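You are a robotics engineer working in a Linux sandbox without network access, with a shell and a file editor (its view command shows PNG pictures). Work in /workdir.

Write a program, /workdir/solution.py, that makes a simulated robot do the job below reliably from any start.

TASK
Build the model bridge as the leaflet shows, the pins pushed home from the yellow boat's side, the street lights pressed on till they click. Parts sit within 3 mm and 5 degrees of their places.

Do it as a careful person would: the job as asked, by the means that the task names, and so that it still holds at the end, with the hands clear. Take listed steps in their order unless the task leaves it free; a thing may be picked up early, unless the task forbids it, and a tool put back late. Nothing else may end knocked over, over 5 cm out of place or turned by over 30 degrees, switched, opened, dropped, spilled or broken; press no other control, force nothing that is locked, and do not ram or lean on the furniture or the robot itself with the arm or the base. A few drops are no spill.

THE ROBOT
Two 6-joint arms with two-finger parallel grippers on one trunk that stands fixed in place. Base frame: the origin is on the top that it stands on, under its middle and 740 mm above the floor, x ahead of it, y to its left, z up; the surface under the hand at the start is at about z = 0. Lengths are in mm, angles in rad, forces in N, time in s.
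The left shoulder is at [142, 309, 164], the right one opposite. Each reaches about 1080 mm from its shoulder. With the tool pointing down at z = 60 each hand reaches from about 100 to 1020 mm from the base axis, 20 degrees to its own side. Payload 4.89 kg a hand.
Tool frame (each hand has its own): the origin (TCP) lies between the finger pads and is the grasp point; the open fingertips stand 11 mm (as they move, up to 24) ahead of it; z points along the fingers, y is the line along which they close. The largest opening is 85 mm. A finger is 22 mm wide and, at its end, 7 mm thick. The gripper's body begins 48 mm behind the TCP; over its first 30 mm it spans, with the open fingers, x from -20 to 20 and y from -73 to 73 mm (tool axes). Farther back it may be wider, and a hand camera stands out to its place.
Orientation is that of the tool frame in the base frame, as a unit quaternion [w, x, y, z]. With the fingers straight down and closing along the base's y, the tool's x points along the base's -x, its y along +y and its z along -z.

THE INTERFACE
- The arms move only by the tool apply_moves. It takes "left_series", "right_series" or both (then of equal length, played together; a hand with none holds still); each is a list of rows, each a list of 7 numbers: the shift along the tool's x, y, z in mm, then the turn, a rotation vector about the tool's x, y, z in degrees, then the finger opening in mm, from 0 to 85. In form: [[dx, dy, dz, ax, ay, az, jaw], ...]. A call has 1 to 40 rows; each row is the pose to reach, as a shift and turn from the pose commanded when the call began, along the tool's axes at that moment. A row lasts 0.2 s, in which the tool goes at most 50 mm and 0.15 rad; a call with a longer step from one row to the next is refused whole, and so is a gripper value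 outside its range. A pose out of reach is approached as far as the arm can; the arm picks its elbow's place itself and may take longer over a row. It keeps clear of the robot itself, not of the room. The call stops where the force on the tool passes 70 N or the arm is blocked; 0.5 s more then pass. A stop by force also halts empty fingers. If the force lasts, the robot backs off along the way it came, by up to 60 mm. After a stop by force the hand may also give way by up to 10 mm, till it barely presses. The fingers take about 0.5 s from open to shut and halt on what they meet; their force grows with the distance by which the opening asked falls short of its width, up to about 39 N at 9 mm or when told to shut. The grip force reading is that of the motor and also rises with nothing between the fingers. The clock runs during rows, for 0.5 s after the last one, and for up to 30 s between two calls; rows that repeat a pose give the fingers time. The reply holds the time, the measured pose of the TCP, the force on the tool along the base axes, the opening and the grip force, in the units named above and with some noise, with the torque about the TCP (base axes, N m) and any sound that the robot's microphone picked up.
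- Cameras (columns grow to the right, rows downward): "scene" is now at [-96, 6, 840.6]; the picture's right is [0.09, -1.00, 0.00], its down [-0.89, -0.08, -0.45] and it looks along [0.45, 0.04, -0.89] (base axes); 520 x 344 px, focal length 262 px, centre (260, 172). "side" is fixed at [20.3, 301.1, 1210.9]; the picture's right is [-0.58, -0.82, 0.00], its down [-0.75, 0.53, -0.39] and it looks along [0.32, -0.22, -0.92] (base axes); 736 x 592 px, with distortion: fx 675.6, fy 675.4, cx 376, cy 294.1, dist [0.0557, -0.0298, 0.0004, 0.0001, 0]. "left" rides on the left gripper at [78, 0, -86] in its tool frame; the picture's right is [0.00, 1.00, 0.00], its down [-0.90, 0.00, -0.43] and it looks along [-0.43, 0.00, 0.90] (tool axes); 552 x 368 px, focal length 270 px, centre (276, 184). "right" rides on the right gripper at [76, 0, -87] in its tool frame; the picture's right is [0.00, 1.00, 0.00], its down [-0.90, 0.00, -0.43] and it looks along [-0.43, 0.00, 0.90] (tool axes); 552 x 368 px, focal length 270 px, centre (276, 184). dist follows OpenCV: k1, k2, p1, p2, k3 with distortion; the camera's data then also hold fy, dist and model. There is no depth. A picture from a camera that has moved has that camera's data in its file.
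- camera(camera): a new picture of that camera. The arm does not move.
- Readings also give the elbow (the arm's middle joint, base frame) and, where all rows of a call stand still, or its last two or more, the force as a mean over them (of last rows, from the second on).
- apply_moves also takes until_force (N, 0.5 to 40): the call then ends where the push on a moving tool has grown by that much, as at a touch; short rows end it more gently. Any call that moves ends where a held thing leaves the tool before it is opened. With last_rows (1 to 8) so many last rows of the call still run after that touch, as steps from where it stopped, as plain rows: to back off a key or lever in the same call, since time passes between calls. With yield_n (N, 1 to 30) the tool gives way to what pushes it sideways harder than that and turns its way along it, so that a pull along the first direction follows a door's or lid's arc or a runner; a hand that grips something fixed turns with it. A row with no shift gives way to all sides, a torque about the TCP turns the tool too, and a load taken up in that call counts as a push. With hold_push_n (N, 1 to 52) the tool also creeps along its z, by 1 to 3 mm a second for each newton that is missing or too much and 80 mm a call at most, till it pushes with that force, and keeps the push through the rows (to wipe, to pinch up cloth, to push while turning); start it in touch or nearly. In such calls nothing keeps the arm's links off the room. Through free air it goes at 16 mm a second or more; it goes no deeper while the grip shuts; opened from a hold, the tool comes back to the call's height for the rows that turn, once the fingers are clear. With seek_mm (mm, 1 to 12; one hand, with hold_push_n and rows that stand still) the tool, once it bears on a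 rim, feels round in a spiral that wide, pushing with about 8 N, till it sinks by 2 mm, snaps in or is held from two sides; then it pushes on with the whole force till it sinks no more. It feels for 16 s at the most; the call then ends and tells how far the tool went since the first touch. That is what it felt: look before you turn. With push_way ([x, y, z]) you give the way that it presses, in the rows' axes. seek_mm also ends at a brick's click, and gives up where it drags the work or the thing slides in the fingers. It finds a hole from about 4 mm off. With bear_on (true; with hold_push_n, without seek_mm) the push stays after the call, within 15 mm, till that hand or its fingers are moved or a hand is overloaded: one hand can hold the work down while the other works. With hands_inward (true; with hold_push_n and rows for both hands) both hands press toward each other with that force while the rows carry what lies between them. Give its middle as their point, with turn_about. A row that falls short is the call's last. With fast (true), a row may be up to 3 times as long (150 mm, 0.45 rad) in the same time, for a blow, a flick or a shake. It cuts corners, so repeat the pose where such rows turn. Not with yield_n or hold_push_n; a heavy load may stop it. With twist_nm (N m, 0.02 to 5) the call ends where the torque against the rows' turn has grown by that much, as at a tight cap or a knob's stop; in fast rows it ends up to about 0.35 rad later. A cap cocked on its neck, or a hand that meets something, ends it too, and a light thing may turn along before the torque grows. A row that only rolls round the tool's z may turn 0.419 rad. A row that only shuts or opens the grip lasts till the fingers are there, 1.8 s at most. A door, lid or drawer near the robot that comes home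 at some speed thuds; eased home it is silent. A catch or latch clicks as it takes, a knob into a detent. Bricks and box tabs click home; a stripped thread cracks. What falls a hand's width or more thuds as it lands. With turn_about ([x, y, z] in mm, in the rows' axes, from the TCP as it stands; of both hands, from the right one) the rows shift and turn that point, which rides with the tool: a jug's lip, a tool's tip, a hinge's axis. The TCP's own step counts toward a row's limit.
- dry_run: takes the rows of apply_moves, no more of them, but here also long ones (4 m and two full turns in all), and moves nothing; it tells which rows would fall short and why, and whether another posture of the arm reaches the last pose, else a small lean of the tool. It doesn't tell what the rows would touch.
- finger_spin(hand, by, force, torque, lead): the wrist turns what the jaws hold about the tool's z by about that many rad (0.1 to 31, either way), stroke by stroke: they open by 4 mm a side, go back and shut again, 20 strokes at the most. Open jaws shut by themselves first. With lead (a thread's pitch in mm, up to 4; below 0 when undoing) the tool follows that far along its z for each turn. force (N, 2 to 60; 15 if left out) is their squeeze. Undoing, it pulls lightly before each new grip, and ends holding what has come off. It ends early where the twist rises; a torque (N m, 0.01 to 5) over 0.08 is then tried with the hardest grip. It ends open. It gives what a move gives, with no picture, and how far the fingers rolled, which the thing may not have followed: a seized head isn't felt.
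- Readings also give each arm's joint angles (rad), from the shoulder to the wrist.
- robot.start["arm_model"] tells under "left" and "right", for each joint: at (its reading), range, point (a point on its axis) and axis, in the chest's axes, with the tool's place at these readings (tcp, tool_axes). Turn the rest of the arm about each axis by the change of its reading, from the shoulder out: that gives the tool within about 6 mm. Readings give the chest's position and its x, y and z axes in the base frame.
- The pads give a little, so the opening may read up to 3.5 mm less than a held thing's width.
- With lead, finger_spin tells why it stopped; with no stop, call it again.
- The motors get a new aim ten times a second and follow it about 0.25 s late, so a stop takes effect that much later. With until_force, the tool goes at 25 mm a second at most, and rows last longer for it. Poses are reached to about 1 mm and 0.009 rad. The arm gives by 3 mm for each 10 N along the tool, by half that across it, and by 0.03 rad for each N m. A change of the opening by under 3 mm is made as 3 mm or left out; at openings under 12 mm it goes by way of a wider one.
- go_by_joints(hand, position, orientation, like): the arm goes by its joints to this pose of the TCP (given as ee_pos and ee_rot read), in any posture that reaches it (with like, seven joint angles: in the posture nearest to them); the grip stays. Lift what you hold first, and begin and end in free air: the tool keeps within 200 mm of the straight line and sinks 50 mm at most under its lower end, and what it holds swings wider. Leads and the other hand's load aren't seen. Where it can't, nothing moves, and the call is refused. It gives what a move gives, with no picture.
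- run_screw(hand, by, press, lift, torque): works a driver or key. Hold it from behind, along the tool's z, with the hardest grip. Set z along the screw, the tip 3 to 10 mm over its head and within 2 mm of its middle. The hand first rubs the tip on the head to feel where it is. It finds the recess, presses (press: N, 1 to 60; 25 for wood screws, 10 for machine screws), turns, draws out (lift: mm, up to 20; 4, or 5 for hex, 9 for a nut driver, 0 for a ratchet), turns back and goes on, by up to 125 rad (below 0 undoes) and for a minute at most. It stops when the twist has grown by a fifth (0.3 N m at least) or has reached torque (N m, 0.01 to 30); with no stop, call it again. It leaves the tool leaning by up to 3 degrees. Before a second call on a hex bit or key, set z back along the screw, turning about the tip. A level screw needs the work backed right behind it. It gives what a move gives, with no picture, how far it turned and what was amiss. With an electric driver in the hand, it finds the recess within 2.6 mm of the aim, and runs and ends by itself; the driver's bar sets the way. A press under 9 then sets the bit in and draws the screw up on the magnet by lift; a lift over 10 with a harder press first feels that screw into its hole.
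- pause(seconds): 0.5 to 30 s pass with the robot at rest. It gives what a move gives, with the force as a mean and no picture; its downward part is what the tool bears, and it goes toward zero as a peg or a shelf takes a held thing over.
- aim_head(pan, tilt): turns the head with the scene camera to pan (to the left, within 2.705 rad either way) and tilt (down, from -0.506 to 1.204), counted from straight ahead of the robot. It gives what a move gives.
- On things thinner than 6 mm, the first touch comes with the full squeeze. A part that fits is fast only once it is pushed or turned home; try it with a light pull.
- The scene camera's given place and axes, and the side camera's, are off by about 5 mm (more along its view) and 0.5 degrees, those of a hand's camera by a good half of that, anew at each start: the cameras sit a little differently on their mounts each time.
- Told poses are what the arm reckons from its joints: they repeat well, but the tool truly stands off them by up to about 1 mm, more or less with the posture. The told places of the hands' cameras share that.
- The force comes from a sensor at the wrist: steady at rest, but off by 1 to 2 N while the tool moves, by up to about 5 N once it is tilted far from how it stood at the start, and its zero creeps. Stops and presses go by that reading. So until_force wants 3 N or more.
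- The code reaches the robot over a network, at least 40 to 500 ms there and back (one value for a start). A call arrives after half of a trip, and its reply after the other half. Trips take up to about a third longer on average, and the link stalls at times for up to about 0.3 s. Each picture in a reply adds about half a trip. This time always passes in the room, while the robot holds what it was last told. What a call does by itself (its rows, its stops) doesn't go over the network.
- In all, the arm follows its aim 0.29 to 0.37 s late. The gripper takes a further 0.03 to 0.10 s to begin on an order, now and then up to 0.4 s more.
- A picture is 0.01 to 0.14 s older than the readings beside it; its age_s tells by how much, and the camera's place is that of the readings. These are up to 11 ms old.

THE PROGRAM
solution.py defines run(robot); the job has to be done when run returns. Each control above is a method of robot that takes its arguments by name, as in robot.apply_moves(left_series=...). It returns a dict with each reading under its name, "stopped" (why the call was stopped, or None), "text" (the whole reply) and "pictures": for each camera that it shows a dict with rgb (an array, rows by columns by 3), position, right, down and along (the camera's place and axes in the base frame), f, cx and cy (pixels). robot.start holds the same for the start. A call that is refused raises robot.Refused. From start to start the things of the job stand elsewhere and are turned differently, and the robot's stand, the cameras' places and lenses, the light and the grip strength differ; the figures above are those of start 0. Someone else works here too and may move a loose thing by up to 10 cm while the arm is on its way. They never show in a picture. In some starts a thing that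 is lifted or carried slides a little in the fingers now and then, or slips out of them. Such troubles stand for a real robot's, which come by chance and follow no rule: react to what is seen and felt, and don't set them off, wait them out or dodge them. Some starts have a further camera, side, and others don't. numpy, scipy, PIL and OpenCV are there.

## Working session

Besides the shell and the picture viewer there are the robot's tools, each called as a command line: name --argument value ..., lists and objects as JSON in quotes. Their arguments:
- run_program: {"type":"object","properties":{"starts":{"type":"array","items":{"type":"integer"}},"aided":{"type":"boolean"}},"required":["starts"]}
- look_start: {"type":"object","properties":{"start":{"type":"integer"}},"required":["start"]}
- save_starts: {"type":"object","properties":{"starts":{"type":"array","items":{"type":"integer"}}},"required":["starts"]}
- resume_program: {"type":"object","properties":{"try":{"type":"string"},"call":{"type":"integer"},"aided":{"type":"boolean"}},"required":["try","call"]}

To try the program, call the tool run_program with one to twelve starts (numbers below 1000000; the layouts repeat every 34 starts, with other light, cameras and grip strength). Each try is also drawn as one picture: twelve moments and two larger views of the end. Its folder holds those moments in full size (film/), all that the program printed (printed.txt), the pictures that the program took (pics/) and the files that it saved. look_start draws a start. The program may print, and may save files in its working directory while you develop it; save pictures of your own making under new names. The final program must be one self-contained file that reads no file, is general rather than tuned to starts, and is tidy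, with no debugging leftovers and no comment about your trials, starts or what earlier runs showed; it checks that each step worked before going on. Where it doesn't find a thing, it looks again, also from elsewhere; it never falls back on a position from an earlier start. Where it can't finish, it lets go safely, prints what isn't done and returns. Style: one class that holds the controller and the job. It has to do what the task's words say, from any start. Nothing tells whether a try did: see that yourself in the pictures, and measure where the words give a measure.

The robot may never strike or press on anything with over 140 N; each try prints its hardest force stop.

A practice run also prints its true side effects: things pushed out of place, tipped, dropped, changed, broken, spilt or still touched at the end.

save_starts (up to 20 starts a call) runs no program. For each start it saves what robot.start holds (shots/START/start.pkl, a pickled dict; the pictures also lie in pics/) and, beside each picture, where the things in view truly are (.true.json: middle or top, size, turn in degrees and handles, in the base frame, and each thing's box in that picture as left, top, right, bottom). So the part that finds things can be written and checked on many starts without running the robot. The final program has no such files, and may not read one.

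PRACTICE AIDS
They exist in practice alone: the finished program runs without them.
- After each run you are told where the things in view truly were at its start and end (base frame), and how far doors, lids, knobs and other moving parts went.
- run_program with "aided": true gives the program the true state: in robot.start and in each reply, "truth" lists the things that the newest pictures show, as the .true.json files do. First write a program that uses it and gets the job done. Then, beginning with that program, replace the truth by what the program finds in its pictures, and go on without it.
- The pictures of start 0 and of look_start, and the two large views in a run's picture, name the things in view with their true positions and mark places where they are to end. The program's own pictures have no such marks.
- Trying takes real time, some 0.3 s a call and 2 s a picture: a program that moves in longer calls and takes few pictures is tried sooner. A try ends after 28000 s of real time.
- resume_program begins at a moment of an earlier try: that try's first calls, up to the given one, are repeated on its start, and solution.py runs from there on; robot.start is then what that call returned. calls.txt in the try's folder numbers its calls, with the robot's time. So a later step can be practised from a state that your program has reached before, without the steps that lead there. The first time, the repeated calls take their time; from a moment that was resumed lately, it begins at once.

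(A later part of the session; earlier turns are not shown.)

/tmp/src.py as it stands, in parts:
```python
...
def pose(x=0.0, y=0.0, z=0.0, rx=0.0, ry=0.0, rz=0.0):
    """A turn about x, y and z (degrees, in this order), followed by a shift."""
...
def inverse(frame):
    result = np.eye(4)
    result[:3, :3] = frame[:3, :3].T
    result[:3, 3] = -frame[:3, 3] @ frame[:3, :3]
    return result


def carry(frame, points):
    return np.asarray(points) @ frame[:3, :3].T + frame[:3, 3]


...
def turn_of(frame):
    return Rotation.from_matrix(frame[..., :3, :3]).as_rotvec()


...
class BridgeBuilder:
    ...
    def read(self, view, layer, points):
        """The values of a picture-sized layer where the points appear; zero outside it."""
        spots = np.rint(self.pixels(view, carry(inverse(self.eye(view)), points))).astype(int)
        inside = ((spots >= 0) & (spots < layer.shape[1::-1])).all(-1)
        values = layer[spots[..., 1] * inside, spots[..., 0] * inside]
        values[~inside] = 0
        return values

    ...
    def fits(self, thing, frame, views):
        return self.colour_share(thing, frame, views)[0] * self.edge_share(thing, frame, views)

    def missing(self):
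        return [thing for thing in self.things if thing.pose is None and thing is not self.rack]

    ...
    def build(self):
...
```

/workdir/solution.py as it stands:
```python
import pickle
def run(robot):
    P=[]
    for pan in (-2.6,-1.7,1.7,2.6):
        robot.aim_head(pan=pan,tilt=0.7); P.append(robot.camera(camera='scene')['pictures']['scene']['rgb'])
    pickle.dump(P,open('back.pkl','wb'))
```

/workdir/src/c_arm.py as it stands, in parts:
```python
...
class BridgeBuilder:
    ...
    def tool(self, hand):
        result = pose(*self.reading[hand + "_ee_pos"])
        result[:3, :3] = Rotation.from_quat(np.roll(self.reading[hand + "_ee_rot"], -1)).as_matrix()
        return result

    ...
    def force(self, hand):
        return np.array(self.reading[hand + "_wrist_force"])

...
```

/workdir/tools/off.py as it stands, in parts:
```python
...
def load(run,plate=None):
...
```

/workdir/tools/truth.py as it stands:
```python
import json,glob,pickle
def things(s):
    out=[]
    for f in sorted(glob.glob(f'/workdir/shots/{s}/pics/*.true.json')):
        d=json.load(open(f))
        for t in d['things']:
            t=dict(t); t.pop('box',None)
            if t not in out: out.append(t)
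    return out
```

```bash
cd /workdir; cat src/e_find.py
```

```text
    # ------------------------------------------------------------------------------ finding things

    def learn_wood(self, views):
        """Takes the table's colour, as one camera shows it, for the measure of all other colours."""
        points = lattice((50, 650), (-450, 450), 15).reshape(-1, 3)
        samples = np.vstack([self.read(view, view.image, points[self.in_sight(view, points)]) for view in views])
        hues = np.diff(np.log(samples + 8), axis=1)
        usual = np.argsort(np.linalg.norm(hues - np.median(hues, axis=0), axis=1))[:len(hues) // 2]
        self.wood[views[0].hand] = np.median(samples[usual], axis=0)

    def find_table(self, views):
        grid = lattice((-200, 1000), (-900, 900), 8)
        wood = sum(self.read(view, self.colours(view)["wood"].astype(int), grid) for view in views)
        wood = cv2.morphologyEx((wood > 0).astype(np.uint8), cv2.MORPH_OPEN, np.ones((5, 5)))
        _, labels, stats, _ = cv2.connectedComponentsWithStats(wood)
        cells = grid[labels == 1 + stats[1:, 4].argmax()]
        self.table = [tuple(np.percentile(cells[:, axis], (0.5, 99.5))) for axis in (0, 1)]

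    def read(self, view, layer, points):
        """The values of a picture-sized layer where the points appear; zero outside it."""
        spots = np.rint(self.pixels(view, carry(inverse(self.eye(view)), points))).astype(int)
        inside = ((spots >= 0) & (spots < layer.shape[1::-1])).all(-1)
        values = layer[spots[..., 1] * inside, spots[..., 0] * inside]
        values[~inside] = 0
        return values

    def colours(self, view):
        """For each colour of the kit, where a picture may show it."""
        if view.colours is None:
            image = cv2.GaussianBlur(view.image, (0, 0), 0.8)
            tone = np.log((image + 8) / (self.wood[view.hand] + 8))
            red, blue, light = tone[..., 0] - tone[..., 1], tone[..., 2] - tone[..., 1], tone.mean(2)
            dull = (abs(red + 0.45 * blue) < 0.15) & (blue < 0.5) & (blue > -0.2)
            plain = dull & (blue - red > 0.14 + 0.3 * np.clip(light, 0, 0.4))
            green = (red < -0.2) & (blue < 0.2) & ~dull
            wood = dull & ~plain
            view.colours = {
                "wood": wood & (blue - red < 0.1), "paper": ~wood, "black": plain & (light < -0.15), "grey": plain & (light < 0.35),
                "white": plain & (light > -0.4), "red": red > 0.3, "yellow": (blue < -0.25) & (abs(red - 0.1) < 0.2),
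                "green": green, "print": green | (blue > 0.45) & (red < -0.4),
                "shade": dull & (image[..., 1] < 0.88 * cv2.morphologyEx(image[..., 1], cv2.MORPH_CLOSE, np.ones((11, 11))))}
        return view.colours

    def evidence(self, view, thing):
        """+1 where a picture shows a thing's colour unexplained, -1 where the thing is not, else 0."""
        plain = ("black", "grey", "white", "paper")
        colour = thing.kind.colour
        alike = plain if colour in plain else (colour, "paper", "print" if colour == "green" else colour)
        hidden, explained = np.zeros((2, *view.image.shape[:2]), np.uint8)
        back = inverse(self.eye(view))
        if colour in plain:
            cells = carry(back, lattice(*self.table, 10).reshape(-1, 3))
            explained[:] = 1
            cv2.fillConvexPoly(explained, cv2.convexHull(self.pixels(view, cells[cells[:, 2] > 30]).astype(np.int32)), 0)
        pieces = [(colour, carry(view.tool, corners)) for _, corners in gripper_shape(round(view.gap)).pieces]
        pieces += [(colour, ball[:3] + ball[3] * BALL) for ball in view.balls]
        pieces += [(tag, carry(self.pose_in(view, other), corners)) for other in self.known([thing])
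                   for tag, corners in other.shape.pieces
                   if tag in alike or colour == "shade" or np.ptp(other.shape.corners[:, 2]) > 17 and other is not self.plate]
        for tag, corners in pieces:
            corners = carry(back, corners)
            if corners[:, 2].min() > 0 or corners[:, 2].mean() > 60:
                contour = cv2.convexHull(np.clip(self.pixels(view, corners), -2e4, 2e4).round().astype(np.int32))
                cv2.fillConvexPoly(explained if tag in alike or colour == "shade" else hidden, contour, 1)
        shown = self.colours(view)[colour]
        return (np.where(shown, 1, hidden - 1.0) * (cv2.dilate(explained, np.ones((5, 5))) == 0)).astype(np.int8)

    def match(self, kind, rest, spots, layers):
        """The pose near some spots in which a resting thing covers most of the evidence in layers."""
        points, normals = carry(rest, kind.probes[:, :3]), kind.probes[:, 3:6] @ rest[:3, :3].T
        size = np.linalg.norm(points[:, :2], axis=1).max()
        planes = np.c_[normals, -np.sum(normals * points, axis=1)].T.astype(np.float32)
        points = np.c_[points, np.ones(len(points))].T.astype(np.float32)
        guesses = np.c_[self.chance.choice(spots[:, :2], 700), self.chance.uniform(0, 2 * np.pi, 700)]
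        for spread, kept in zip(np.geomspace(0.3, 0.008, 11), np.geomspace(40, 4, 11).astype(int)):
            frames = np.tile(np.eye(4), (len(guesses), 1, 1))
            frames[:, :3, :3], frames[:, :2, 3] = Rotation.from_rotvec(guesses[:, 2:] * Z).as_matrix(), guesses[:, :2]
            scores = np.zeros(len(guesses))
            for view, layer in layers:
                seen_from = (inverse(self.eye(view)) @ frames).astype(np.float32)
                x, y, z = (seen_from[:, :3] @ points).swapaxes(0, 1)
                scale = view.f / np.maximum(z, 60)
                columns = np.clip(x * scale + np.float32(view.centre[0] + 1.5), 0, layer.shape[1] + 1).astype(int)
                rows = np.clip(y * scale + np.float32(view.centre[1] + 1.5), 0, layer.shape[0] + 1).astype(int)
                areas = np.maximum(np.linalg.inv(seen_from)[:, :, 3] @ planes, 0) / np.sqrt(x * x + y * y + z * z)
                scores += (np.pad(layer, 1)[rows, columns] * areas) @ kind.probes[:, 6]
            order = np.argsort(-scores)[:kept]
            guesses = np.vstack([guesses[order], self.chance.normal(guesses[np.resize(order, 200)],
                                                                    spread * np.array([size, size, 1.5]))])
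        return frames[order[0]] @ rest

    def refine(self, thing, frame, views, spreads=(10, 10, 0, 0, 0, 0.2), passes=((8, 6, 4), (3, 2))):
        """The nearby pose in which a thing's edges fit the pictures best."""
        for windows in passes:
            sights = [(view, self.outline(view, thing, frame)) for view in views]
            backs = np.array([inverse(self.eye(view)) for view in views])
            change = self.fit(sights, lambda by: backs @ nudged(frame, thing.kind.focus, by), spreads, windows)
            frame = nudged(frame, thing.kind.focus, change)
        return frame

    def colour_share(self, thing, frame, views):
        """The share of a thing's visible skin that shows its colour, and how much of it is visible."""
        probes = thing.kind.probes
        points, normals = carry(frame, probes[:, :3]), probes[:, 3:6] @ frame[:3, :3].T
        right = visible = 0.0
        for view in views:
            facing = np.maximum(np.sum(unit(self.eye(view)[:3, 3] - points) * normals, axis=1), 0)
            facing *= np.abs(probes[:, 6])
            weights = facing * self.in_sight(view, points, [thing]) / (facing.sum() + 1e-9)
            right += weights @ (self.read(view, self.colours(view)[thing.kind.colour], points) == (probes[:, 6] > 0))
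            visible += weights.sum()
        return right / (visible + 1e-9), visible

    def edge_share(self, thing, frame, views):
        """The share of a thing's visible outline that lies on edges of the pictures."""
        hits = [np.zeros(4)]
        for view in views:
            samples = self.outline(view, thing, frame)
            if len(samples):
                edges = self.find_edges(view, samples, inverse(self.eye(view)) @ frame, 4)
                hits.append(edges.weight / (1 + (edges.offset / 1.3) ** 4))
        return np.concatenate(hits).mean()

    def mark_share(self, thing, frame, views):
        """How well the pictures show the mark that tells which way round a thing is."""
        if thing.kind.mark is None:
            return 1.0
        points = carry(frame, thing.kind.marks)
        hits = [self.read(view, self.colours(view)[thing.kind.mark], points[self.in_sight(view, points, [thing])])
                for view in views]
        return min(1.0, 0.5 + np.concatenate([[0.5], *hits]).mean())

    def search(self, thing, views):
        """Looks for a thing all over the table; gives how well the best pose fits, and that pose."""
        kind = thing.kind
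        layers = [(view, self.evidence(view, thing)) for view in views]
        best = 0.0, None
        for rest in kind.rests:
            points = carry(rest, kind.probes[:, :3])
            grid = lattice(*np.add(self.table, (12, -12)), 4, np.percentile(points[:, 2], 30))
            votes = np.array([self.read(view, layer, grid) for view, layer in layers])
            share = ((votes > 0).sum(0) / (np.abs(votes).sum(0) + 0.5)).astype(np.float32)
            width = np.sqrt(ConvexHull(points[:, :2]).volume)
            density = cv2.GaussianBlur(share ** 2, (0, 0), width / 14)
            for _ in range(9):
                peak = np.unravel_index(density.argmax(), density.shape)
                if density[peak] < 0.03:
                    break
                around = np.linalg.norm(grid - grid[peak], axis=2) < 0.6 * width + 8
                density[around] = 0
                around &= share >= 0.6 * share[around].max()
                spots, support = grid[around], (votes[:, around] != 0).mean(1)
                support /= [np.linalg.norm(view.told[:3, 3] - spots.mean(0)) for view in views]
                chosen = [layers[index] for index in np.argsort(-support)[:5 + int(width / 50)] if support[index] > 0.1 * support.max()]
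                near = [view for view, _ in chosen]
                frame = self.match(kind, rest, spots, chosen)
                if self.colour_share(thing, frame, near)[0] < 0.5:
                    continue
                frame = max((nudged(frame, kind.focus, [0, 0, 0, 0, 0, np.radians(turn)]) for turn in kind.lookalikes),
                            key=lambda way: self.edge_share(thing, way, near[:3]) * self.mark_share(thing, way, near))
                frame = self.refine(thing, frame, near, passes=((5 + int(width / 25), 6, 4), (5, 3, 2)))
                score = self.colour_share(thing, frame, near)[0] * self.edge_share(thing, frame, near)
                score *= self.mark_share(thing, frame, near)
                best = max(best, (score, frame), key=lambda found: found[0])
                if score > 0.65:
                    break
        return best

    def fits(self, thing, frame, views):
        return self.colour_share(thing, frame, views)[0] * self.edge_share(thing, frame, views)

    def missing(self):
        return [thing for thing in self.things if thing.pose is None and thing is not self.rack]

    def locate(self, views):
        """Looks for every thing whose place is not known, the large ones first."""
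        for thing in sorted(self.missing(), key=lambda thing: (thing is self.cradle, -np.ptp(thing.kind.probes[:, :3]))):
            score, frame = self.search(thing, views)
            if score > 0.42:
                thing.pose = frame
            racked = [part.pose for part in self.known() if part.kind.name == "truss" and abs(part.pose[2, 3] - 8) < 2]
            if thing.kind.name == "truss" and len(racked) == 2:
                self.rack.pose = racked[0] @ pose((inverse(racked[0]) @ racked[1])[0, 3] / 2, 0, -8)

    def survey(self, turn=0):
        """Pictures of the whole table from both hands."""
        views = []
        for hand in HANDS:
            self.use(hand)
            for x, y, z, facing in SURVEY:
                with suppress(RuntimeError):
                    self.travel(hand, overhead(hand, x, y, z, facing + turn))
                    views.append(self.look(hand))
        return views

    def look_round(self, point, count=3):
        """Pictures of one spot from several sides."""
        hand = min(HANDS, key=lambda hand: np.linalg.norm(self.tool(hand)[:3, 3] - point))
        self.use(hand)
        choices = [(turn, pose(*point, rz=turn) @ pose(ry=180 - tilt) @ pose(40, 0, -230 - 2 * tilt))
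                   for tilt in (0, 25) for turn in range(0, 360, 30)]
        choices.sort(key=lambda choice: angle_of(inverse(self.tool(hand)) @ choice[1]) + 40 * choice[1][2, 2])
        views, turns = [], []
        for turn, tool in choices:
            fresh = all(abs((turn - other + 180) % 360 - 180) >= 60 for other in turns)
            if fresh and len(views) < count and self.room(hand, tool[None], 85)[0] > 15:
                with suppress(RuntimeError):
                    self.travel(hand, tool)
                    if self.held(hand) is None and self.jaw[hand] < 85:
                        self.set_jaw(hand, 85)
                    views.append(self.look(hand))
                    turns.append(turn)
        return views

    def find_again(self, things):
        """Finds things that are not where they were: first near that place, then all over the table."""
        spots = thinned(np.array([carry(thing.pose, thing.kind.focus) * (1, 1, 0) for thing in things]), 150)
        views = [view for spot in spots for view in self.look_round(spot)]
        for thing in [*things, *self.gone(views)]:
            thing.pose = thing.place = None
        self.locate(views)
        if any(thing is not self.cradle for thing in self.missing()):
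            self.locate(views + self.survey())

    def gone(self, views):
        """The loose things that the pictures should show, but do not."""
        result = []
        for thing in self.known([self.rack, self.leaflet, self.cradle]):
            near = [view for view in views if np.linalg.norm((view.told - thing.pose)[:3, 3]) < 420]
            if thing.hand is None and thing.place is None and self.colour_share(thing, thing.pose, near)[1] > 0.5:
                if self.fits(thing, self.refine(thing, thing.pose, near, passes=[(3, 2)]), near) < 0.3:
                    result.append(thing)
        return result

    def measure_grip(self, part, view):
        """Measures how a part sits in the fingers."""
        seat, camera = inverse(part.grasp), inverse(self.eye(view)) @ view.tool
        pivot = carry(part.grasp, (0, 0, fingertip(view.gap) - 8))
        for windows in ((8, 6, 4), (3, 2)):
            sights = [(view, self.outline(view, part, view.tool @ seat))]
            change = self.fit(sights, lambda by: [camera @ nudged(seat, pivot, by)], (2, 0.4, 2, 0.005, 0.05, 0.005), windows)
            seat = nudged(seat, pivot, change)
        part.grasp = inverse(seat)

    def measure_bridge(self, view):
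        """Measures the pose of the plate with all that is built on it, as seen from this view."""
        frame = self.plate.pose
        members = [(self.plate, pose())] + [(part, part.place) for part in self.parts if part.place is not None]
        places, back = np.array([place for _, place in members]), inverse(self.eye(view))
        for windows in ((8, 6, 4), (3, 2)):
            sights = [(view, self.outline(view, thing, frame @ place)) for thing, place in members]
            change = self.fit(sights, lambda by: back @ frame @ twist(by) @ places, (3, 3, 0.3, 0.001, 0.001, 0.02), windows)
            frame = frame @ twist(change)
        level = pose(*frame[:2, 3], rz=np.degrees(np.arctan2(frame[1, 0], frame[0, 0])))
        for thing, place in members:
            thing.pose = level @ place
        return frame
```

```bash
cd /workdir; cat src/f_job.py; cat tools/off2.py tools/t_plan.py tools/t_find.py
```

```text
    # ------------------------------------------------------------------------------------ planning

    @staticmethod
    def strain(hand, tools):
        """How awkward tool poses are for an arm."""
        lean = np.degrees(np.arccos(np.clip(-tools[:, 2, 2], -1, 1)))
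        stretch = np.maximum(np.linalg.norm(tools[:, :3, 3] - shoulder(hand), axis=1) - 550, 0)
        return np.nan_to_num((lean / 30) ** 2 + stretch / 250 + (posture(hand, tools)[:, 5] / 3.5) ** 4, nan=np.inf)

    def hand_room(self, hand, part, tool, width, path):
        """The room that the hand has to take or leave a part that moves along a path, and the best opening."""
        closed = self.room(hand, np.array([pose(*path * share) @ tool for share in (0, 0.3, 0.6, 1)]), width,
                           apart_from=[part]).min()
        best = -np.inf, width
        for opening in (width + 16, width + 9):
            if closed > 0 and best[0] < min(closed, 5):
                tools = np.array([tool @ pose(z=-back) for back in (0, 15, 30, HOVER, 75)])
                best = max(best, (min(closed, self.room(hand, tools, opening, apart_from=[part]).min()), opening))
        return best

    def plan(self, parts, goals, path):
        """The easiest transfer of one of these parts to one of these goals, reached along a path; or None."""
        kind = parts[0].kind
        frames = np.array([grasp.frame for grasp in kind.grasps])
        goals = [goal @ twin for goal in goals for twin in kind.twins]
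        ends = np.array([goal @ frames for goal in goals])
        costs = np.zeros((2, len(parts), *ends.shape[:2])) + [grasp.cost for grasp in kind.grasps]
        for side, hand in enumerate(HANDS):
            costs[side] += self.strain(hand, ends.reshape(-1, 4, 4)).reshape(ends.shape[:2])
            for index, part in enumerate(parts):
                starts = part.pose @ frames
                costs[side, index] += self.strain(hand, starts) + np.linalg.norm((ends - starts)[..., 3], axis=2) / 400
                for failed_hand, tool in part.failed:
                    for tools in (starts, ends):
                        alike = np.abs((tools - tool) * (1, 1, 1, 0.01)).max(axis=(-1, -2)) < 0.2
                        costs[side, index] += 6 * alike * (failed_hand == hand)
        rooms, best = {}, None

        def room(hand, part, tool, width, path):
            key = hand, width, *np.rint(tool[:3] * (20, 20, 20, 1)).ravel()
            if key not in rooms:
                rooms[key] = self.hand_room(hand, part, tool, width, path)
            return rooms[key]

        for side, index, goal, grasp in zip(*np.unravel_index(np.argsort(costs, axis=None), costs.shape)):
            cost, hand, part, width = costs[side, index, goal, grasp], HANDS[side], parts[index], kind.grasps[grasp].width
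            if cost >= (best.cost if best else np.inf):
                break
            take = room(hand, part, part.pose @ frames[grasp], width, LIFT * Z)
            leave = room(hand, part, ends[goal, grasp], width, path) if take[0] > 1 else take
            cost += sum(0.5 * max(0, 8 - space) for space, _ in (take, leave))
            if leave[0] > 1 and (best is None or cost < best.cost):
                best = Record(cost=cost, hand=hand, part=part, grasp=frames[grasp], width=width, goal=goals[goal],
                              opening=take[1], release=leave[1], room=(take[0], leave[0]), place=None)
        return best

    def plan_fitting(self, parts):
        kind, plate = parts[0].kind, self.plate.pose
        job = self.plan(parts, plate @ self.free_places(kind), plate[:3, :3] @ kind.way * -(kind.lead + 20))
        if job:
            job.place = inverse(plate) @ job.goal
        return job

    def free_spots(self, part):
        """A few spots on the table, in easy reach, with the most space for setting a part down."""
        spots = lattice((130, 620), np.add(self.table[1], (110, -110)), 20, 5).reshape(-1, 3)
        space = np.min([distance_to(thing.shape, carry(inverse(thing.pose), spots)) for thing in self.known([part])]
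                       + [np.linalg.norm((spots - shoulder(hand))[:, :2], axis=1) - 200 for hand in HANDS]
                       + [np.linalg.norm(spots, axis=1) - 90], axis=0)
        merit = np.minimum(space, part.shape.radius + 45) - 0.03 * np.linalg.norm(spots - part.pose[:3, 3], axis=1)
        for _ in range(3):
            spot = spots[merit.argmax()]
            merit[np.linalg.norm(spots - spot, axis=1) < 120] = -np.inf
            yield pose(*spot[:2])

    def resting_places(self, part, rests):
        outline = thinned(np.vstack([part.shape.corners, part.shape.edges[:, :3], part.shape.skin[:, :3]]), 8)
        frames = [spot @ pose(rz=turn) @ rest for spot in self.free_spots(part) for turn in range(0, 360, 45)
                  for rest in rests]
        return [frame for frame in frames if all(
            distance_to(thing.shape, carry(inverse(thing.pose) @ frame, outline)).min() > 10 for thing in self.known([part]))]

    def plan_detour(self, part):
        """A transfer to a free spot from which a part is easy to fit, or None."""
        start, onward = part.pose, []
        for part.pose in self.resting_places(part, part.kind.rests[:1]):
            job = self.plan_fitting([part])
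            onward += [(job.cost, part.pose)] if job else []
        part.pose = start
        goals = [frame for cost, frame in onward if cost < min(cost for cost, _ in onward) + 1.5]
        return self.plan([part], goals, LIFT * Z) if goals else None

    def next_job(self, parts):
        job = self.plan_fitting(parts)
        if job is None or min(job.room) < 2:
            detours = [detour for detour in map(self.plan_detour, parts)
                       if detour and (job is None or min(detour.room) > 3)]
            return min(detours, key=lambda detour: detour.cost, default=job)
        return job

    # -------------------------------------------------------------------------------------- skills

    def check_hold(self, job):
        if abs(self.gap(job.hand) - job.width) > 4:
            raise RuntimeError(f"the {job.part.kind.name} is not held")

    def pick(self, job):
        hand, part = job.hand, job.part
        self.use(hand)
        for above in (150, 0):
            self.travel(hand, part.pose @ job.grasp @ pose(z=-HOVER), above, job.opening)
            view = self.look(hand)
            part.pose = self.refine(part, part.pose, [view], (10, 10, 0, 0, 0, 0.2 * (len(part.kind.twins) < 3)))
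            gone = self.gone([view])
            if gone:
                self.find_again(gone)
                return False
        tool = part.pose @ job.grasp
        self.settle(hand, tool @ pose(z=-HOVER + 10))
        if not self.slide(hand, tool, step=5.0, until_force=7):
            raise RuntimeError(f"the fingers met something on their way to the {part.kind.name}")
        tool = self.tool(hand)
        self.set_jaw(hand, 0)
        self.check_hold(job)
        off_middle = (inverse(tool) @ part.pose @ job.grasp)[1, 3]
        part.hand, part.grasp = hand, inverse(part.pose) @ tool @ pose(y=off_middle)
        self.shift(hand, LIFT * Z, step=12.0)
        self.check_hold(job)
        return True

    def feel_in(self, hand, goal, way):
        """Moves gently along a way until the tool is at its goal or stuck; gives how far it is short."""
        def short():
            return (goal - self.tool(hand))[:3, 3] @ way

        for _ in range(5):
            self.shift(hand, way * (short() + 2), step=3.0, until_force=4)
            stuck = short()
            if stuck < 1:
                break
            self.shift(hand, 2.5 * way, step=1.5, rest=1)
            if stuck - short() < 0.8:
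                break
        return short()

    def press(self, hand, way):
        self.send(hand, [self.aim[hand]] * 10, hold_push_n=28, push_way=(way @ self.aim[hand][:3, :3]).tolist())

    def ease(self, hand, way):
        push = -self.force(hand) @ way
        if push > 3:
            self.shift(hand, -way * push * (0.15 + 0.15 * (self.aim[hand][:3, 2] @ way) ** 2))

    def seat(self, job):
        hand, part, kind = job.hand, job.part, job.part.kind
        place = job.place

        def tool_at(bridge, short):
            return bridge @ pose(*-kind.way * short) @ place @ part.grasp

        self.travel(hand, tool_at(self.plate.pose, kind.lead + 18))
        for attempt in range(3):
            self.check_hold(job)
            view = self.look(hand)
            self.measure_grip(part, view)
            bridge = self.measure_bridge(view)
            way = bridge[:3, :3] @ kind.way
            self.settle(hand, tool_at(bridge, kind.lead + 4))
            short = self.feel_in(hand, tool_at(bridge, 0), way)
            if kind.name == "street light" and short < 8:
                self.press(hand, way)
                short = (tool_at(bridge, 0) - self.tool(hand))[:3, 3] @ way
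            if short < 2.5:
                break
            self.shift(hand, -way * (kind.lead + 10 - short), step=10.0, rest=2)
        self.ease(hand, way)
        self.set_jaw(hand, job.release)
        part.hand, part.pose = None, self.plate.pose @ place
        self.slide(hand, self.tool(hand) @ pose(z=-HOVER - 15), step=15.0, rest=2)
        self.inspect(part, place, self.look(hand))

    def set_down(self, job):
        hand, part = job.hand, job.part
        self.travel(hand, pose(z=25) @ job.goal @ part.grasp)
        self.check_hold(job)
        self.feel_in(hand, job.goal @ part.grasp, -Z)
        self.ease(hand, -Z)
        self.set_jaw(hand, job.release)
        part.hand, part.pose = None, self.tool(hand) @ inverse(part.grasp)
        part.pose = pose(*(part.pose - job.goal)[:2, 3]) @ job.goal
        self.slide(hand, self.tool(hand) @ pose(z=-HOVER - 15), step=15.0)

    def inspect(self, part, place, view):
        bridge = self.measure_bridge(view)
        found = self.refine(part, bridge @ place, [view], (3, 3, 3, 0.05, 0.05, 0.05))
        part.place, part.pose = place, self.plate.pose @ place
        return inverse(bridge) @ found, self.fits(part, found, [view])

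    # ------------------------------------------------------------------------------------- the job

    def get_ready(self):
        for hand in HANDS:
            self.shift(hand, max(0, 360 - self.tool(hand)[2, 3]) * Z)
            self.idle[hand] = self.balls(hand)
        for hand in HANDS:
            self.park(hand)
        views = self.survey()
        for hand in HANDS:
            self.learn_wood([view for view in views if view.hand == hand])
        self.find_table(views)
        self.plate.pose = self.search(self.plate, views)[1]
        self.calibrate(views)
        self.locate(views)

    def free_places(self, kind):
        taken = [part.place[:3, 3] for part in self.parts if part.kind is kind and part.place is not None]
        return [place for place in kind.places if all(np.linalg.norm(place[:3, 3] - spot) > 10 for spot in taken)]

    def build(self):
        self.get_ready()
        for kind in self.kit:
            while self.free_places(kind):
                parts = [part for part in self.known() if part.kind is kind and part.place is None]
                job = self.next_job(parts)
                if self.pick(job):
                    self.set_down(job) if job.place is None else self.seat(job)
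        for hand in HANDS:
            self.park(hand)


def run(robot):
    BridgeBuilder(robot).build()
# offline harness
import sys,pickle,time,glob; sys.path.insert(0,'/workdir/tools')
src=''.join(open(f).read() for f in sorted(glob.glob('/workdir/src/[a-y]_*.py')))
open('/tmp/src.py','w').write(src); exec(compile(src,'/tmp/src.py','exec'))
from sheet import sheet
from truth import things as true_things
np.set_printoptions(suppress=True,precision=2,linewidth=200)
def true_pose(b,t):
    kind=[k for k in b.kit if k.name.split()[-1]==t['name'].split()[-1]][0]
    return kind,pose(*t['centre'],rz=t['yaw']+(-90 if kind.name=='ramp' else 90),ry=t['tilt'] if kind.name=='pin' else 0)@pose(*-kind.shape.middle)
def fresh(s=0):
    b=BridgeBuilder(Record(start=pickle.load(open(f'/workdir/shots/{s%34}/start.pkl','rb'))))
    for h in HANDS: b.idle[h]=arm_at(h,posture(h,overhead(h,*PARKED)[None]))[1][0]
    return b
def load_old(run):
    P=pickle.load(open(run+'/pics.pkl','rb')); b=fresh(); V=[]
    for p in P:
        h=p['hand']
        if h not in HANDS: continue
        T=np.eye(4); T[:3,:3]=Rotation.from_matrix(np.stack([p['right'],p['down'],p['along']],1)).as_matrix(); T[:3,3]=p['position']
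        W=np.eye(4); W[:3,3],W[:3,:3]=p['tcp']; b.mounts[h].append(inverse(W)@T)
        V.append(Record(hand=h,rgb=p['rgb'],image=p['rgb'].astype(np.float32),told=T,tool=W,gap=p['gap'],f=p['f'],centre=np.array([p['cx'],p['cy']])-.5,colours=None,balls=np.vstack([HEAD_POST,b.idle[HANDS[h=='left']],arm_at(h,posture(h,W[None]))[1][0,:FOREARM_BALLS]])))
    return b,V
def draw(b,v,things=None,scale=2):
    im=cv2.resize((255*(v.image/255.)**0.7).astype(np.uint8),None,fx=scale,fy=scale,interpolation=cv2.INTER_CUBIC)
    for t in things or b.known():
        T=b.pose_in(v,t); s=b.outline(v,t,T)
        for u in b.pixels(v,carry(inverse(b.eye(v))@T,s[:,:3])): cv2.circle(im,tuple((((u+.5)*scale-.5)*16).astype(int)),12 if scale>1 else 5,(0,255,255),-1,cv2.LINE_AA,4)
    return im[::-1,::-1]
def layout(s):
    SC=pickle.load(open('/workdir/scenery.pkl','rb'))
    b=fresh(s); b.plate.pose,b.leaflet.pose,b.cradle.pose=SC[s]; p=b.plate.pose[:3,3]; b.table=((-40,p[0]+472),(p[1]-600,p[1]+600))
    for t in true_things(s):
        k,T=true_pose(b,t); part=[x for x in b.parts if x.kind is k and x.pose is None]
        if part and not any(np.linalg.norm((x.pose-T)[:3,3])<5 for x in b.known()): part[0].pose=T
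    for x in b.known():
        if x.kind.name=='pin': x.pose[2,3]=8.94 if x.pose[2,3]<11 else 12.97
    R=[x.pose for x in b.known() if x.kind.name=='truss']
    if len(R)==2: b.rack.pose=R[0]@pose((inverse(R[0])@R[1])[0,3]/2,0,-8)
    return b

def plot(b,k=.55):
    im=np.full((int(900*k),int(1500*k),3),225,np.uint8); px=lambda p:(np.c_[750-p[:,1],820-p[:,0]]*k).astype(np.int32)
    C=dict(print=(90,140,220),grey=(130,130,130),black=(20,20,20),red=(220,0,0),yellow=(240,200,0),white=(255,255,255),green=(0,120,0),paper=(190,190,200))
    for t in b.known():
        for c,p in t.shape.pieces: cv2.fillConvexPoly(im,cv2.convexHull(px(carry(t.pose,p))),C.get(c,(200,150,90)))
    for c,r in (((60,420),60),((60,-420),60),((0,0),55)): cv2.circle(im,tuple(map(int,px(np.array([c]))[0])),int(r*k),(60,60,60),2)
    return im
exec(open('tools/off2.py').read())
import json
SC=pickle.load(open('scenery.pkl','rb'))
for s in eval(sys.argv[1]):
    b=layout(s)
    out=[]; t0=time.time(); last=None
    for kind in b.kit:
        while True:
            parts=[x for x in b.known() if x.kind is kind and x.place is None]
            if not parts: break
            j=b.next_job(parts)
            if j is None: out.append(f'NOPLAN {kind.name} {parts[0].pose[:2,3].round()}'); parts[0].place=b.free_places(kind)[0]; parts[0].pose=b.plate.pose@parts[0].place; continue
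            h=j.hand; S=j.part.pose@j.grasp; E=j.goal@j.grasp; note=''
            if last!=h: b.aim[h]=overhead(h,*PARKED)
            last=h
            try:
                b.reading[h+'_finger_gap']=j.opening; b.route(h,S@pose(z=-HOVER),j.opening)
                b.aim[h]=pose(z=LIFT)@S; j.part.hand=h; j.part.grasp=j.grasp; b.reading[h+'_finger_gap']=j.width; note='c'
                b.route(h,pose(*-kind.way*(kind.lead+18))@E if j.place is not None else pose(z=25)@E,None); note='' if j.place is not None else f'DETOUR{E[:2,3].round()}'
            except RuntimeError: note='NOROUTE'+note
            lean=np.degrees(np.arccos(min(1,-S[2,2])))
            if note or min(j.room)<2.5 or lean>36 or len(sys.argv)>2: out.append(f'{kind.name[-5:]} {h[0]} {S[:2,3].round()} lean{lean:.0f} room{np.round(j.room)} {note}')
            j.part.hand=None; j.part.pose=j.goal; j.part.place=j.place; b.aim[h]=E@pose(z=-60)
    print(s,len(b.known())-4,f'{time.time()-t0:.0f}s',' | '.join(out),flush=True)
exec(open('tools/off2.py').read())
for s in map(int,sys.argv[1:]):
    b,V=load_old(f'runs/009_start{s}')
    for h in HANDS: b.learn_wood([v for v in V if v.hand==h])
    b.find_table(V); print(b.table)
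    TT=[true_pose(b,t) for t in true_things(s)]
    for t in [b.plate,b.leaflet]+sorted(b.parts,key=lambda t:-t.shape.radius)+[b.cradle]:
        t0=time.time(); sc,t.pose=b.search(t,V)
        if t is b.plate: b.calibrate(V)
        if t.pose is None: print(t.kind.name,'none'); continue
        e=min([(np.linalg.norm(carry(p,t.shape.middle)-carry(t.pose,t.shape.middle))) for k,p in TT if k is t.kind] or [0])
        print(t.kind.name,round(sc,2),t.pose[:3,3],np.degrees(turn_of(t.pose))[2].round(),'err',round(e,1),'t',round(time.time()-t0,1))
    ims=globals().get('ims',[])+[draw(b,V[i],scale=1) for i in (1,3,11,10)]
sheet(ims,'v/a.png',4,.8)
```

View /workdir/start0/pics/000_side.png

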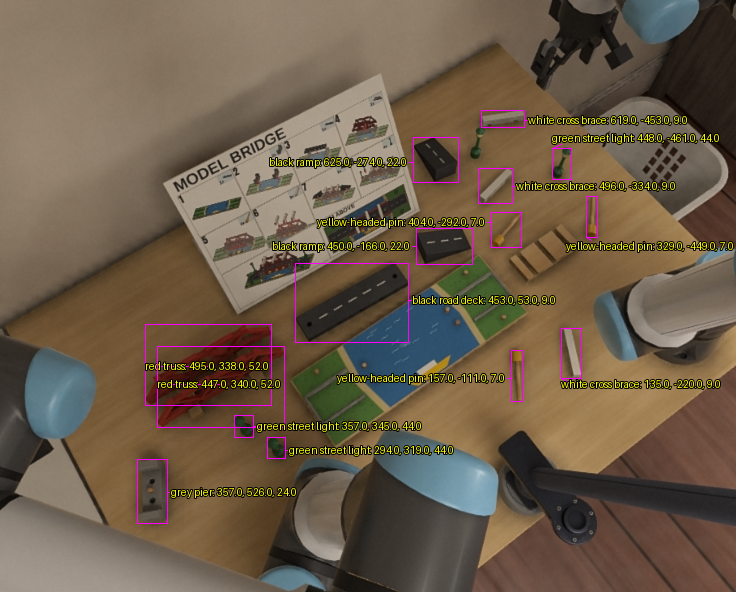

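```bash
cd /workdir; cat tools/truth.py tools/sheet.py; ls runs/007_start0; head -c 1500 runs/007_start0/calls.txt
```

```text
import json,glob,pickle
def things(s):
    out=[]
    for f in sorted(glob.glob(f'/workdir/shots/{s}/pics/*.true.json')):
        d=json.load(open(f))
        for t in d['things']:
            t=dict(t); t.pop('box',None)
            if t not in out: out.append(t)
    return out
import sys,pickle,cv2,numpy as np
def sheet(ims,out,cols=3,scale=1.0,tags=None):
    ims=[cv2.resize(np.ascontiguousarray(i),None,fx=scale,fy=scale,interpolation=cv2.INTER_CUBIC) for i in ims]
    H=max(i.shape[0] for i in ims); W=max(i.shape[1] for i in ims)
    ims=[np.pad(i,((0,H-i.shape[0]),(0,W-i.shape[1]),(0,0))) for i in ims]
    for k,i in enumerate(ims): cv2.putText(i,str(tags[k] if tags else k),(4,16),0,0.55,(255,255,0),1,cv2.LINE_AA)
    while len(ims)%cols: ims.append(ims[0]*0)
    cv2.imwrite(out,np.vstack([np.hstack(ims[i:i+cols]) for i in range(0,len(ims),cols)])[...,::-1])
if __name__=='__main__':
    P=pickle.load(open(sys.argv[1]+'/pics.pkl','rb'))
    idx=eval(sys.argv[2]); idx=[i for i in idx if i<len(P)]
    sheet([(255*(P[i]["rgb"][::-1,::-1]/255.)**0.7).astype(np.uint8) for i in idx],sys.argv[5] if len(sys.argv)>5 else '/workdir/v/a.png',int(sys.argv[3]),float(sys.argv[4]),[f"{i} {P[i].get('tag','')}" for i in idx])
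calls.txt
film
film.png
pics
pics.pkl
printed.txt
solution.py
1 1.8 s apply_moves
2 4.0 s apply_moves
3 5.9 s apply_moves
4 7.7 s apply_moves
5 11.6 s apply_moves
6 13.7 s apply_moves
7 13.9 s camera
8 15.7 s apply_moves
9 18.4 s apply_moves
10 19.4 s apply_moves
11 21.1 s apply_moves
12 22.6 s apply_moves
13 22.8 s camera
14 26.3 s apply_moves
15 28.6 s apply_moves
16 30.4 s apply_moves
17 32.1 s apply_moves
18 35.5 s apply_moves
19 37.6 s apply_moves
20 37.8 s camera
21 40.4 s apply_moves
22 42.2 s apply_moves
23 43.3 s apply_moves
24 45.4 s apply_moves
25 47.0 s apply_moves
26 47.2 s camera
27 50.8 s apply_moves
28 53.1 s apply_moves
29 55.3 s apply_moves
30 57.0 s apply_moves
31 58.8 s apply_moves
32 60.8 s apply_moves
33 61.0 s camera
34 63.6 s apply_moves
35 65.5 s apply_moves
36 66.5 s apply_moves
37 68.2 s apply_moves
38 69.6 s apply_moves
39 69.8 s camera
40 72.8 s apply_moves
41 75.0 s apply_moves
42 76.9 s apply_moves
43 78.5 s apply_moves
44 81.2 s apply_moves
45 83.0 s apply_moves
46 83.2 s camera
47 84.9 s apply_moves
48 86.7 s apply_moves
49 87.8 s apply_moves
50 89.4 s apply_moves
51 90.9 s apply_moves
52 91.1 s camera
53 93.8 s apply_moves
54 96.1 s apply_moves
55 97.9 s apply_moves
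56 99.6 s apply_moves
57 102.6 s apply_moves
58 104.5 s apply_moves
59 104.7 s camera
60 108.0 s apply_moves
61 110.0 s apply_moves
62 111.1 s apply_moves
63 112.8 s apply_moves
64 114.2 s apply_moves
65 114.4 s camera
66 118.0 s apply_moves
67 120.8 s apply_moves
68 123.1 s apply_moves
69 124.9 s apply_moves
70 126.6 s apply_moves
71 129.4 
```

```bash
cd /workdir; cat > src/z_dev.py <<'EOF'


# ======================= development shim (not part of the final program)
import pickle, time, traceback, sys, base64, copy
np.set_printoptions(suppress=True, precision=1, linewidth=200)
RESUME = None
STOP_AFTER = None
def brief(T):
    return f"{T[:3,3].round(1)}{np.degrees(Rotation.from_matrix(T[:3,:3]).as_euler('xyz')).round(1)}"
def small(T):
    return f"{T[:3,3].round(1)}{np.degrees(turn_of(T)).round(1)}"
class Spy:
    def __init__(s, robot):
        s.robot, s.start, s.Refused, s.n, s.truth, s.log, s.t = robot, robot.start, robot.Refused, 0, [], [], 0
    def __getattr__(s, name):
        def call(**k):
            s.n += 1
            r = getattr(s.robot, name)(**k)
            s.t = r.get('time_s', s.t)
            s.log.append((s.n, name, k, {a: b for a, b in r.items() if a != 'pictures'}))
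            if name == 'camera': s.truth = r.get('truth') or []
            extra = [l for l in r['text'].split('\n') if l.strip() and not l.startswith(('left_', 'right_', 'time_s', 'chest', 'head pan'))]
            if name != 'camera' and any(w in l for l in extra for w in ('ound', 'heard', 'slip', 'left the', 'reach', 'block', 'click', 'thud')): print('   !', s.n, r['stopped'], extra)
            return r
        return call
def state_of(b):
    return copy.deepcopy(dict(things=[{k: v for k, v in vars(t).items() if k not in ('kind', 'shape')} for t in b.things],
        **{k: v for k, v in vars(b).items() if k in ('aim', 'jaw', 'idle', 'mounts', 'mount_error', 'wood', 'table')}))
def set_state(b, st):
    st = copy.deepcopy(st)
    for t, d in zip(b.things, st.pop('things')): vars(t).update(d)
    vars(b).update(st)
class Dev(BridgeBuilder):
    def __init__(s, robot):
        super().__init__(robot); s.views_, s.marks_, s.jobs_ = [], {}, 0
    def say(s, *a): print(f'[{s.robot.n} t{s.robot.t:.0f} c{time.process_time():.0f}]', *a, flush=True)
    def err(s, part, frame=None):
        frame = part.pose if frame is None else frame
        c = carry(frame, part.shape.middle)
        L = [t for t in s.robot.truth if t['name'].split()[-1] == part.kind.name.split()[-1]]
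        if not L: return ''
        t = min(L, key=lambda t: np.linalg.norm(t['centre'] - c))
        yaw = np.degrees(np.arctan2(frame[1, 0], frame[0, 0]))
        return f"true-est {(t['centre'] - c).round(1)} yaw {(t['yaw'] - yaw + 45) % 90 - 45:.1f} tilt {t.get('tilt')}"
    def look(s, hand):
        v = super().look(hand)
        s.views_.append((s.robot.n, sys._getframe(1).f_code.co_name, {k: x for k, x in vars(v).items() if k != 'image'}, state_of(s), s.robot.truth))
        return v
    def get_ready(s):
        if RESUME: return set_state(s, pickle.loads(base64.b64decode(RESUME)))
        super().get_ready()
        s.say('ready; missing', [t.kind.name for t in s.missing()], 'plate', brief(s.plate.pose), 'table', np.array(s.table).ravel())
    def search(s, thing, views, *a, **k):
        r = super().search(thing, views, *a, **k)
        if r[0] < 0.6 or s.jobs_: s.say('  search', thing.kind.name, round(r[0], 2), r[1] is not None and brief(r[1]))
        return r
    def next_job(s, parts):
        s.jobs_ += 1
        if STOP_AFTER and s.jobs_ > STOP_AFTER: raise KeyboardInterrupt
        if s.robot.log and s.robot.log[-1][1] == 'camera': s.reading = s.robot.pause(seconds=0.5)
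        s.marks_[s.robot.n] = state_of(s)
        j = super().next_job(parts)
        s.say('JOB', j and f"{j.part.kind.name} {j.hand} from {brief(j.part.pose)} to {'place' + brief(j.place) if j.place is not None else 'table' + brief(j.goal)} grasp {brief(j.grasp)} room {np.round(j.room)}")
        return j
    def pick(s, job):
        before = job.part.pose
        r = super().pick(job)
        s.say('  picked', r, 'moved', job.part.pose is not None and small(inverse(before) @ job.part.pose), r and s.err(job.part), 'gap', s.gap(job.hand))
        return r
    def find_again(s, things):
        s.say('  FIND AGAIN', [(t.kind.name, t.pose is not None and t.pose[:3, 3]) for t in things])
        return super().find_again(things)
    def measure_grip(s, part, view):
        before = part.grasp
        r = super().measure_grip(part, view)
        s.say('  grip', small(before @ inverse(part.grasp)), s.err(part, view.tool @ inverse(part.grasp)), 'fits', round(s.fits(part, view.tool @ inverse(part.grasp), [view]), 2))
        return r
    def measure_bridge(s, *a, **k):
        before = s.plate.pose
        r = super().measure_bridge(*a, **k)
        s.say('  bridge', small(inverse(before) @ r))
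        return r
    def feel_in(s, hand, *a, **k):
        r = super().feel_in(hand, *a, **k); s.say('  feel short', round(r, 1), 'F', s.force(hand)); return r
    def press(s, hand, *a, **k):
        before = s.tool(hand)
        r = super().press(hand, *a, **k); s.say('  press went', (s.tool(hand) - before)[:3, 3], 'F', s.force(hand), r); return r
    def inspect(s, part, place, *a):
        r = super().inspect(part, place, *a)
        s.say('  inspect', small(inverse(place) @ r[0]), round(r[1], 2), s.err(part, s.plate.pose @ place))
        return r
def run(robot):
    b = Dev(Spy(robot))
    try: b.build()
    except BaseException: traceback.print_exc(file=sys.stdout)
    b.say('END')
    pickle.dump(dict(views=b.views_, marks=b.marks_, log=b.robot.log), open('log.pkl', 'wb'))
    print(' ' * 2500)
EOF
cat > mk.py <<'EOF'
# python mk.py final | dev [stop=N] [resume=runs/xxx:call]
import sys,glob,pickle,base64
src=''.join(open(f).read() for f in sorted(glob.glob('/workdir/src/[a-y]_*.py')))
if sys.argv[1]!='final':
    d=open('/workdir/src/z_dev.py').read(); o=dict(a.split('=') for a in sys.argv[2:])
    if 'stop' in o: d=d.replace('STOP_AFTER = None','STOP_AFTER = '+o['stop'])
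    if 'resume' in o:
        run,n=o['resume'].split(':'); st=pickle.load(open(run+'/log.pkl','rb'))['marks'][int(n)]
        d=d.replace('RESUME = None','RESUME = '+repr(base64.b64encode(pickle.dumps(st))))
    src+=d
    if 'extra' in o: src+=open(o['extra']).read()
compile(src,'solution.py','exec'); open('/workdir/solution.py','w').write(src); print(src.count('\n'),'lines')
EOF
python mk.py dev
```

```text
1348 lines
```

run_program --starts '[0]' --aided true

```text
start 0: the program ran to its end; ended at 965 s after 453 calls; force stops 0; side effects: br board is still touched; picture: runs/011_start0/film.png
truly, at the start (base frame, mm): grey pier middle [172.0, 295.0, 24.0], turned -173.0 degrees; grey pier middle [357.0, 526.0, 24.0], turned -116.0 degrees; black road deck middle [453.0, 53.0, 9.0], turned -94.0 degrees; red truss middle [495.0, 338.0, 52.0], turned -92.0 degrees; red truss middle [447.0, 340.0, 52.0], turned -92.0 degrees; yellow-headed pin middle [157.0, -111.0, 7.0], turned 54.0 degrees; yellow-headed pin middle [404.0, -292.0, 7.0], turned -163.0 degrees; yellow-headed pin middle [329.0, -449.0, 7.0], turned -136.0 degrees; white cross brace middle [135.0, -220.0, 9.0], turned -120.0 degrees; white cross brace middle [496.0, -334.0, 9.0], turned 12.0 degrees; white cross brace middle [619.0, -453.0, 9.0], turned 155.0 degrees; black ramp middle [450.0, -166.0, 22.0], turned -105.0 degrees; black ramp middle [625.0, -274.0, 22.0], turned -10.0 degrees; green street light middle [357.0, 345.0, 44.0], turned 75.0 degrees; green street light middle [294.0, 319.0, 44.0], turned 50.0 degrees; green street light middle [448.0, -461.0, 44.0], turned 72.0 degrees
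truly, at the end (base frame, mm): grey pier middle [350.0, -80.0, 40.0], turned 89.0 degrees; grey pier middle [352.0, 110.0, 40.0], turned -91.0 degrees; black road deck middle [352.0, 16.0, 51.0], turned -91.0 degrees; red truss middle [323.0, 16.0, 80.0], turned 89.0 degrees; red truss middle [381.0, 15.0, 80.0], turned 89.0 degrees; yellow-headed pin middle [344.0, -30.0, 50.0], turned -91.0 degrees; yellow-headed pin middle [226.0, 10.0, 7.0], turned -90.0 degrees; yellow-headed pin middle [309.0, 63.0, 50.0], turned -92.0 degrees; white cross brace middle [254.0, 51.0, 12.0], turned 58.0 degrees; white cross brace middle [228.0, -51.0, 9.0], turned 89.0 degrees; white cross brace middle [106.0, 81.0, 9.0], turned -156.0 degrees; black ramp middle [456.0, -166.0, 22.0], turned -99.0 degrees; black ramp middle [625.0, -274.0, 22.0], turned -10.0 degrees; green street light middle [357.0, 345.0, 44.0], turned 75.0 degrees; green street light middle [294.0, 319.0, 44.0], turned 50.0 degrees; green street light middle [448.0, -461.0, 44.0], turned 72.0 degrees
```

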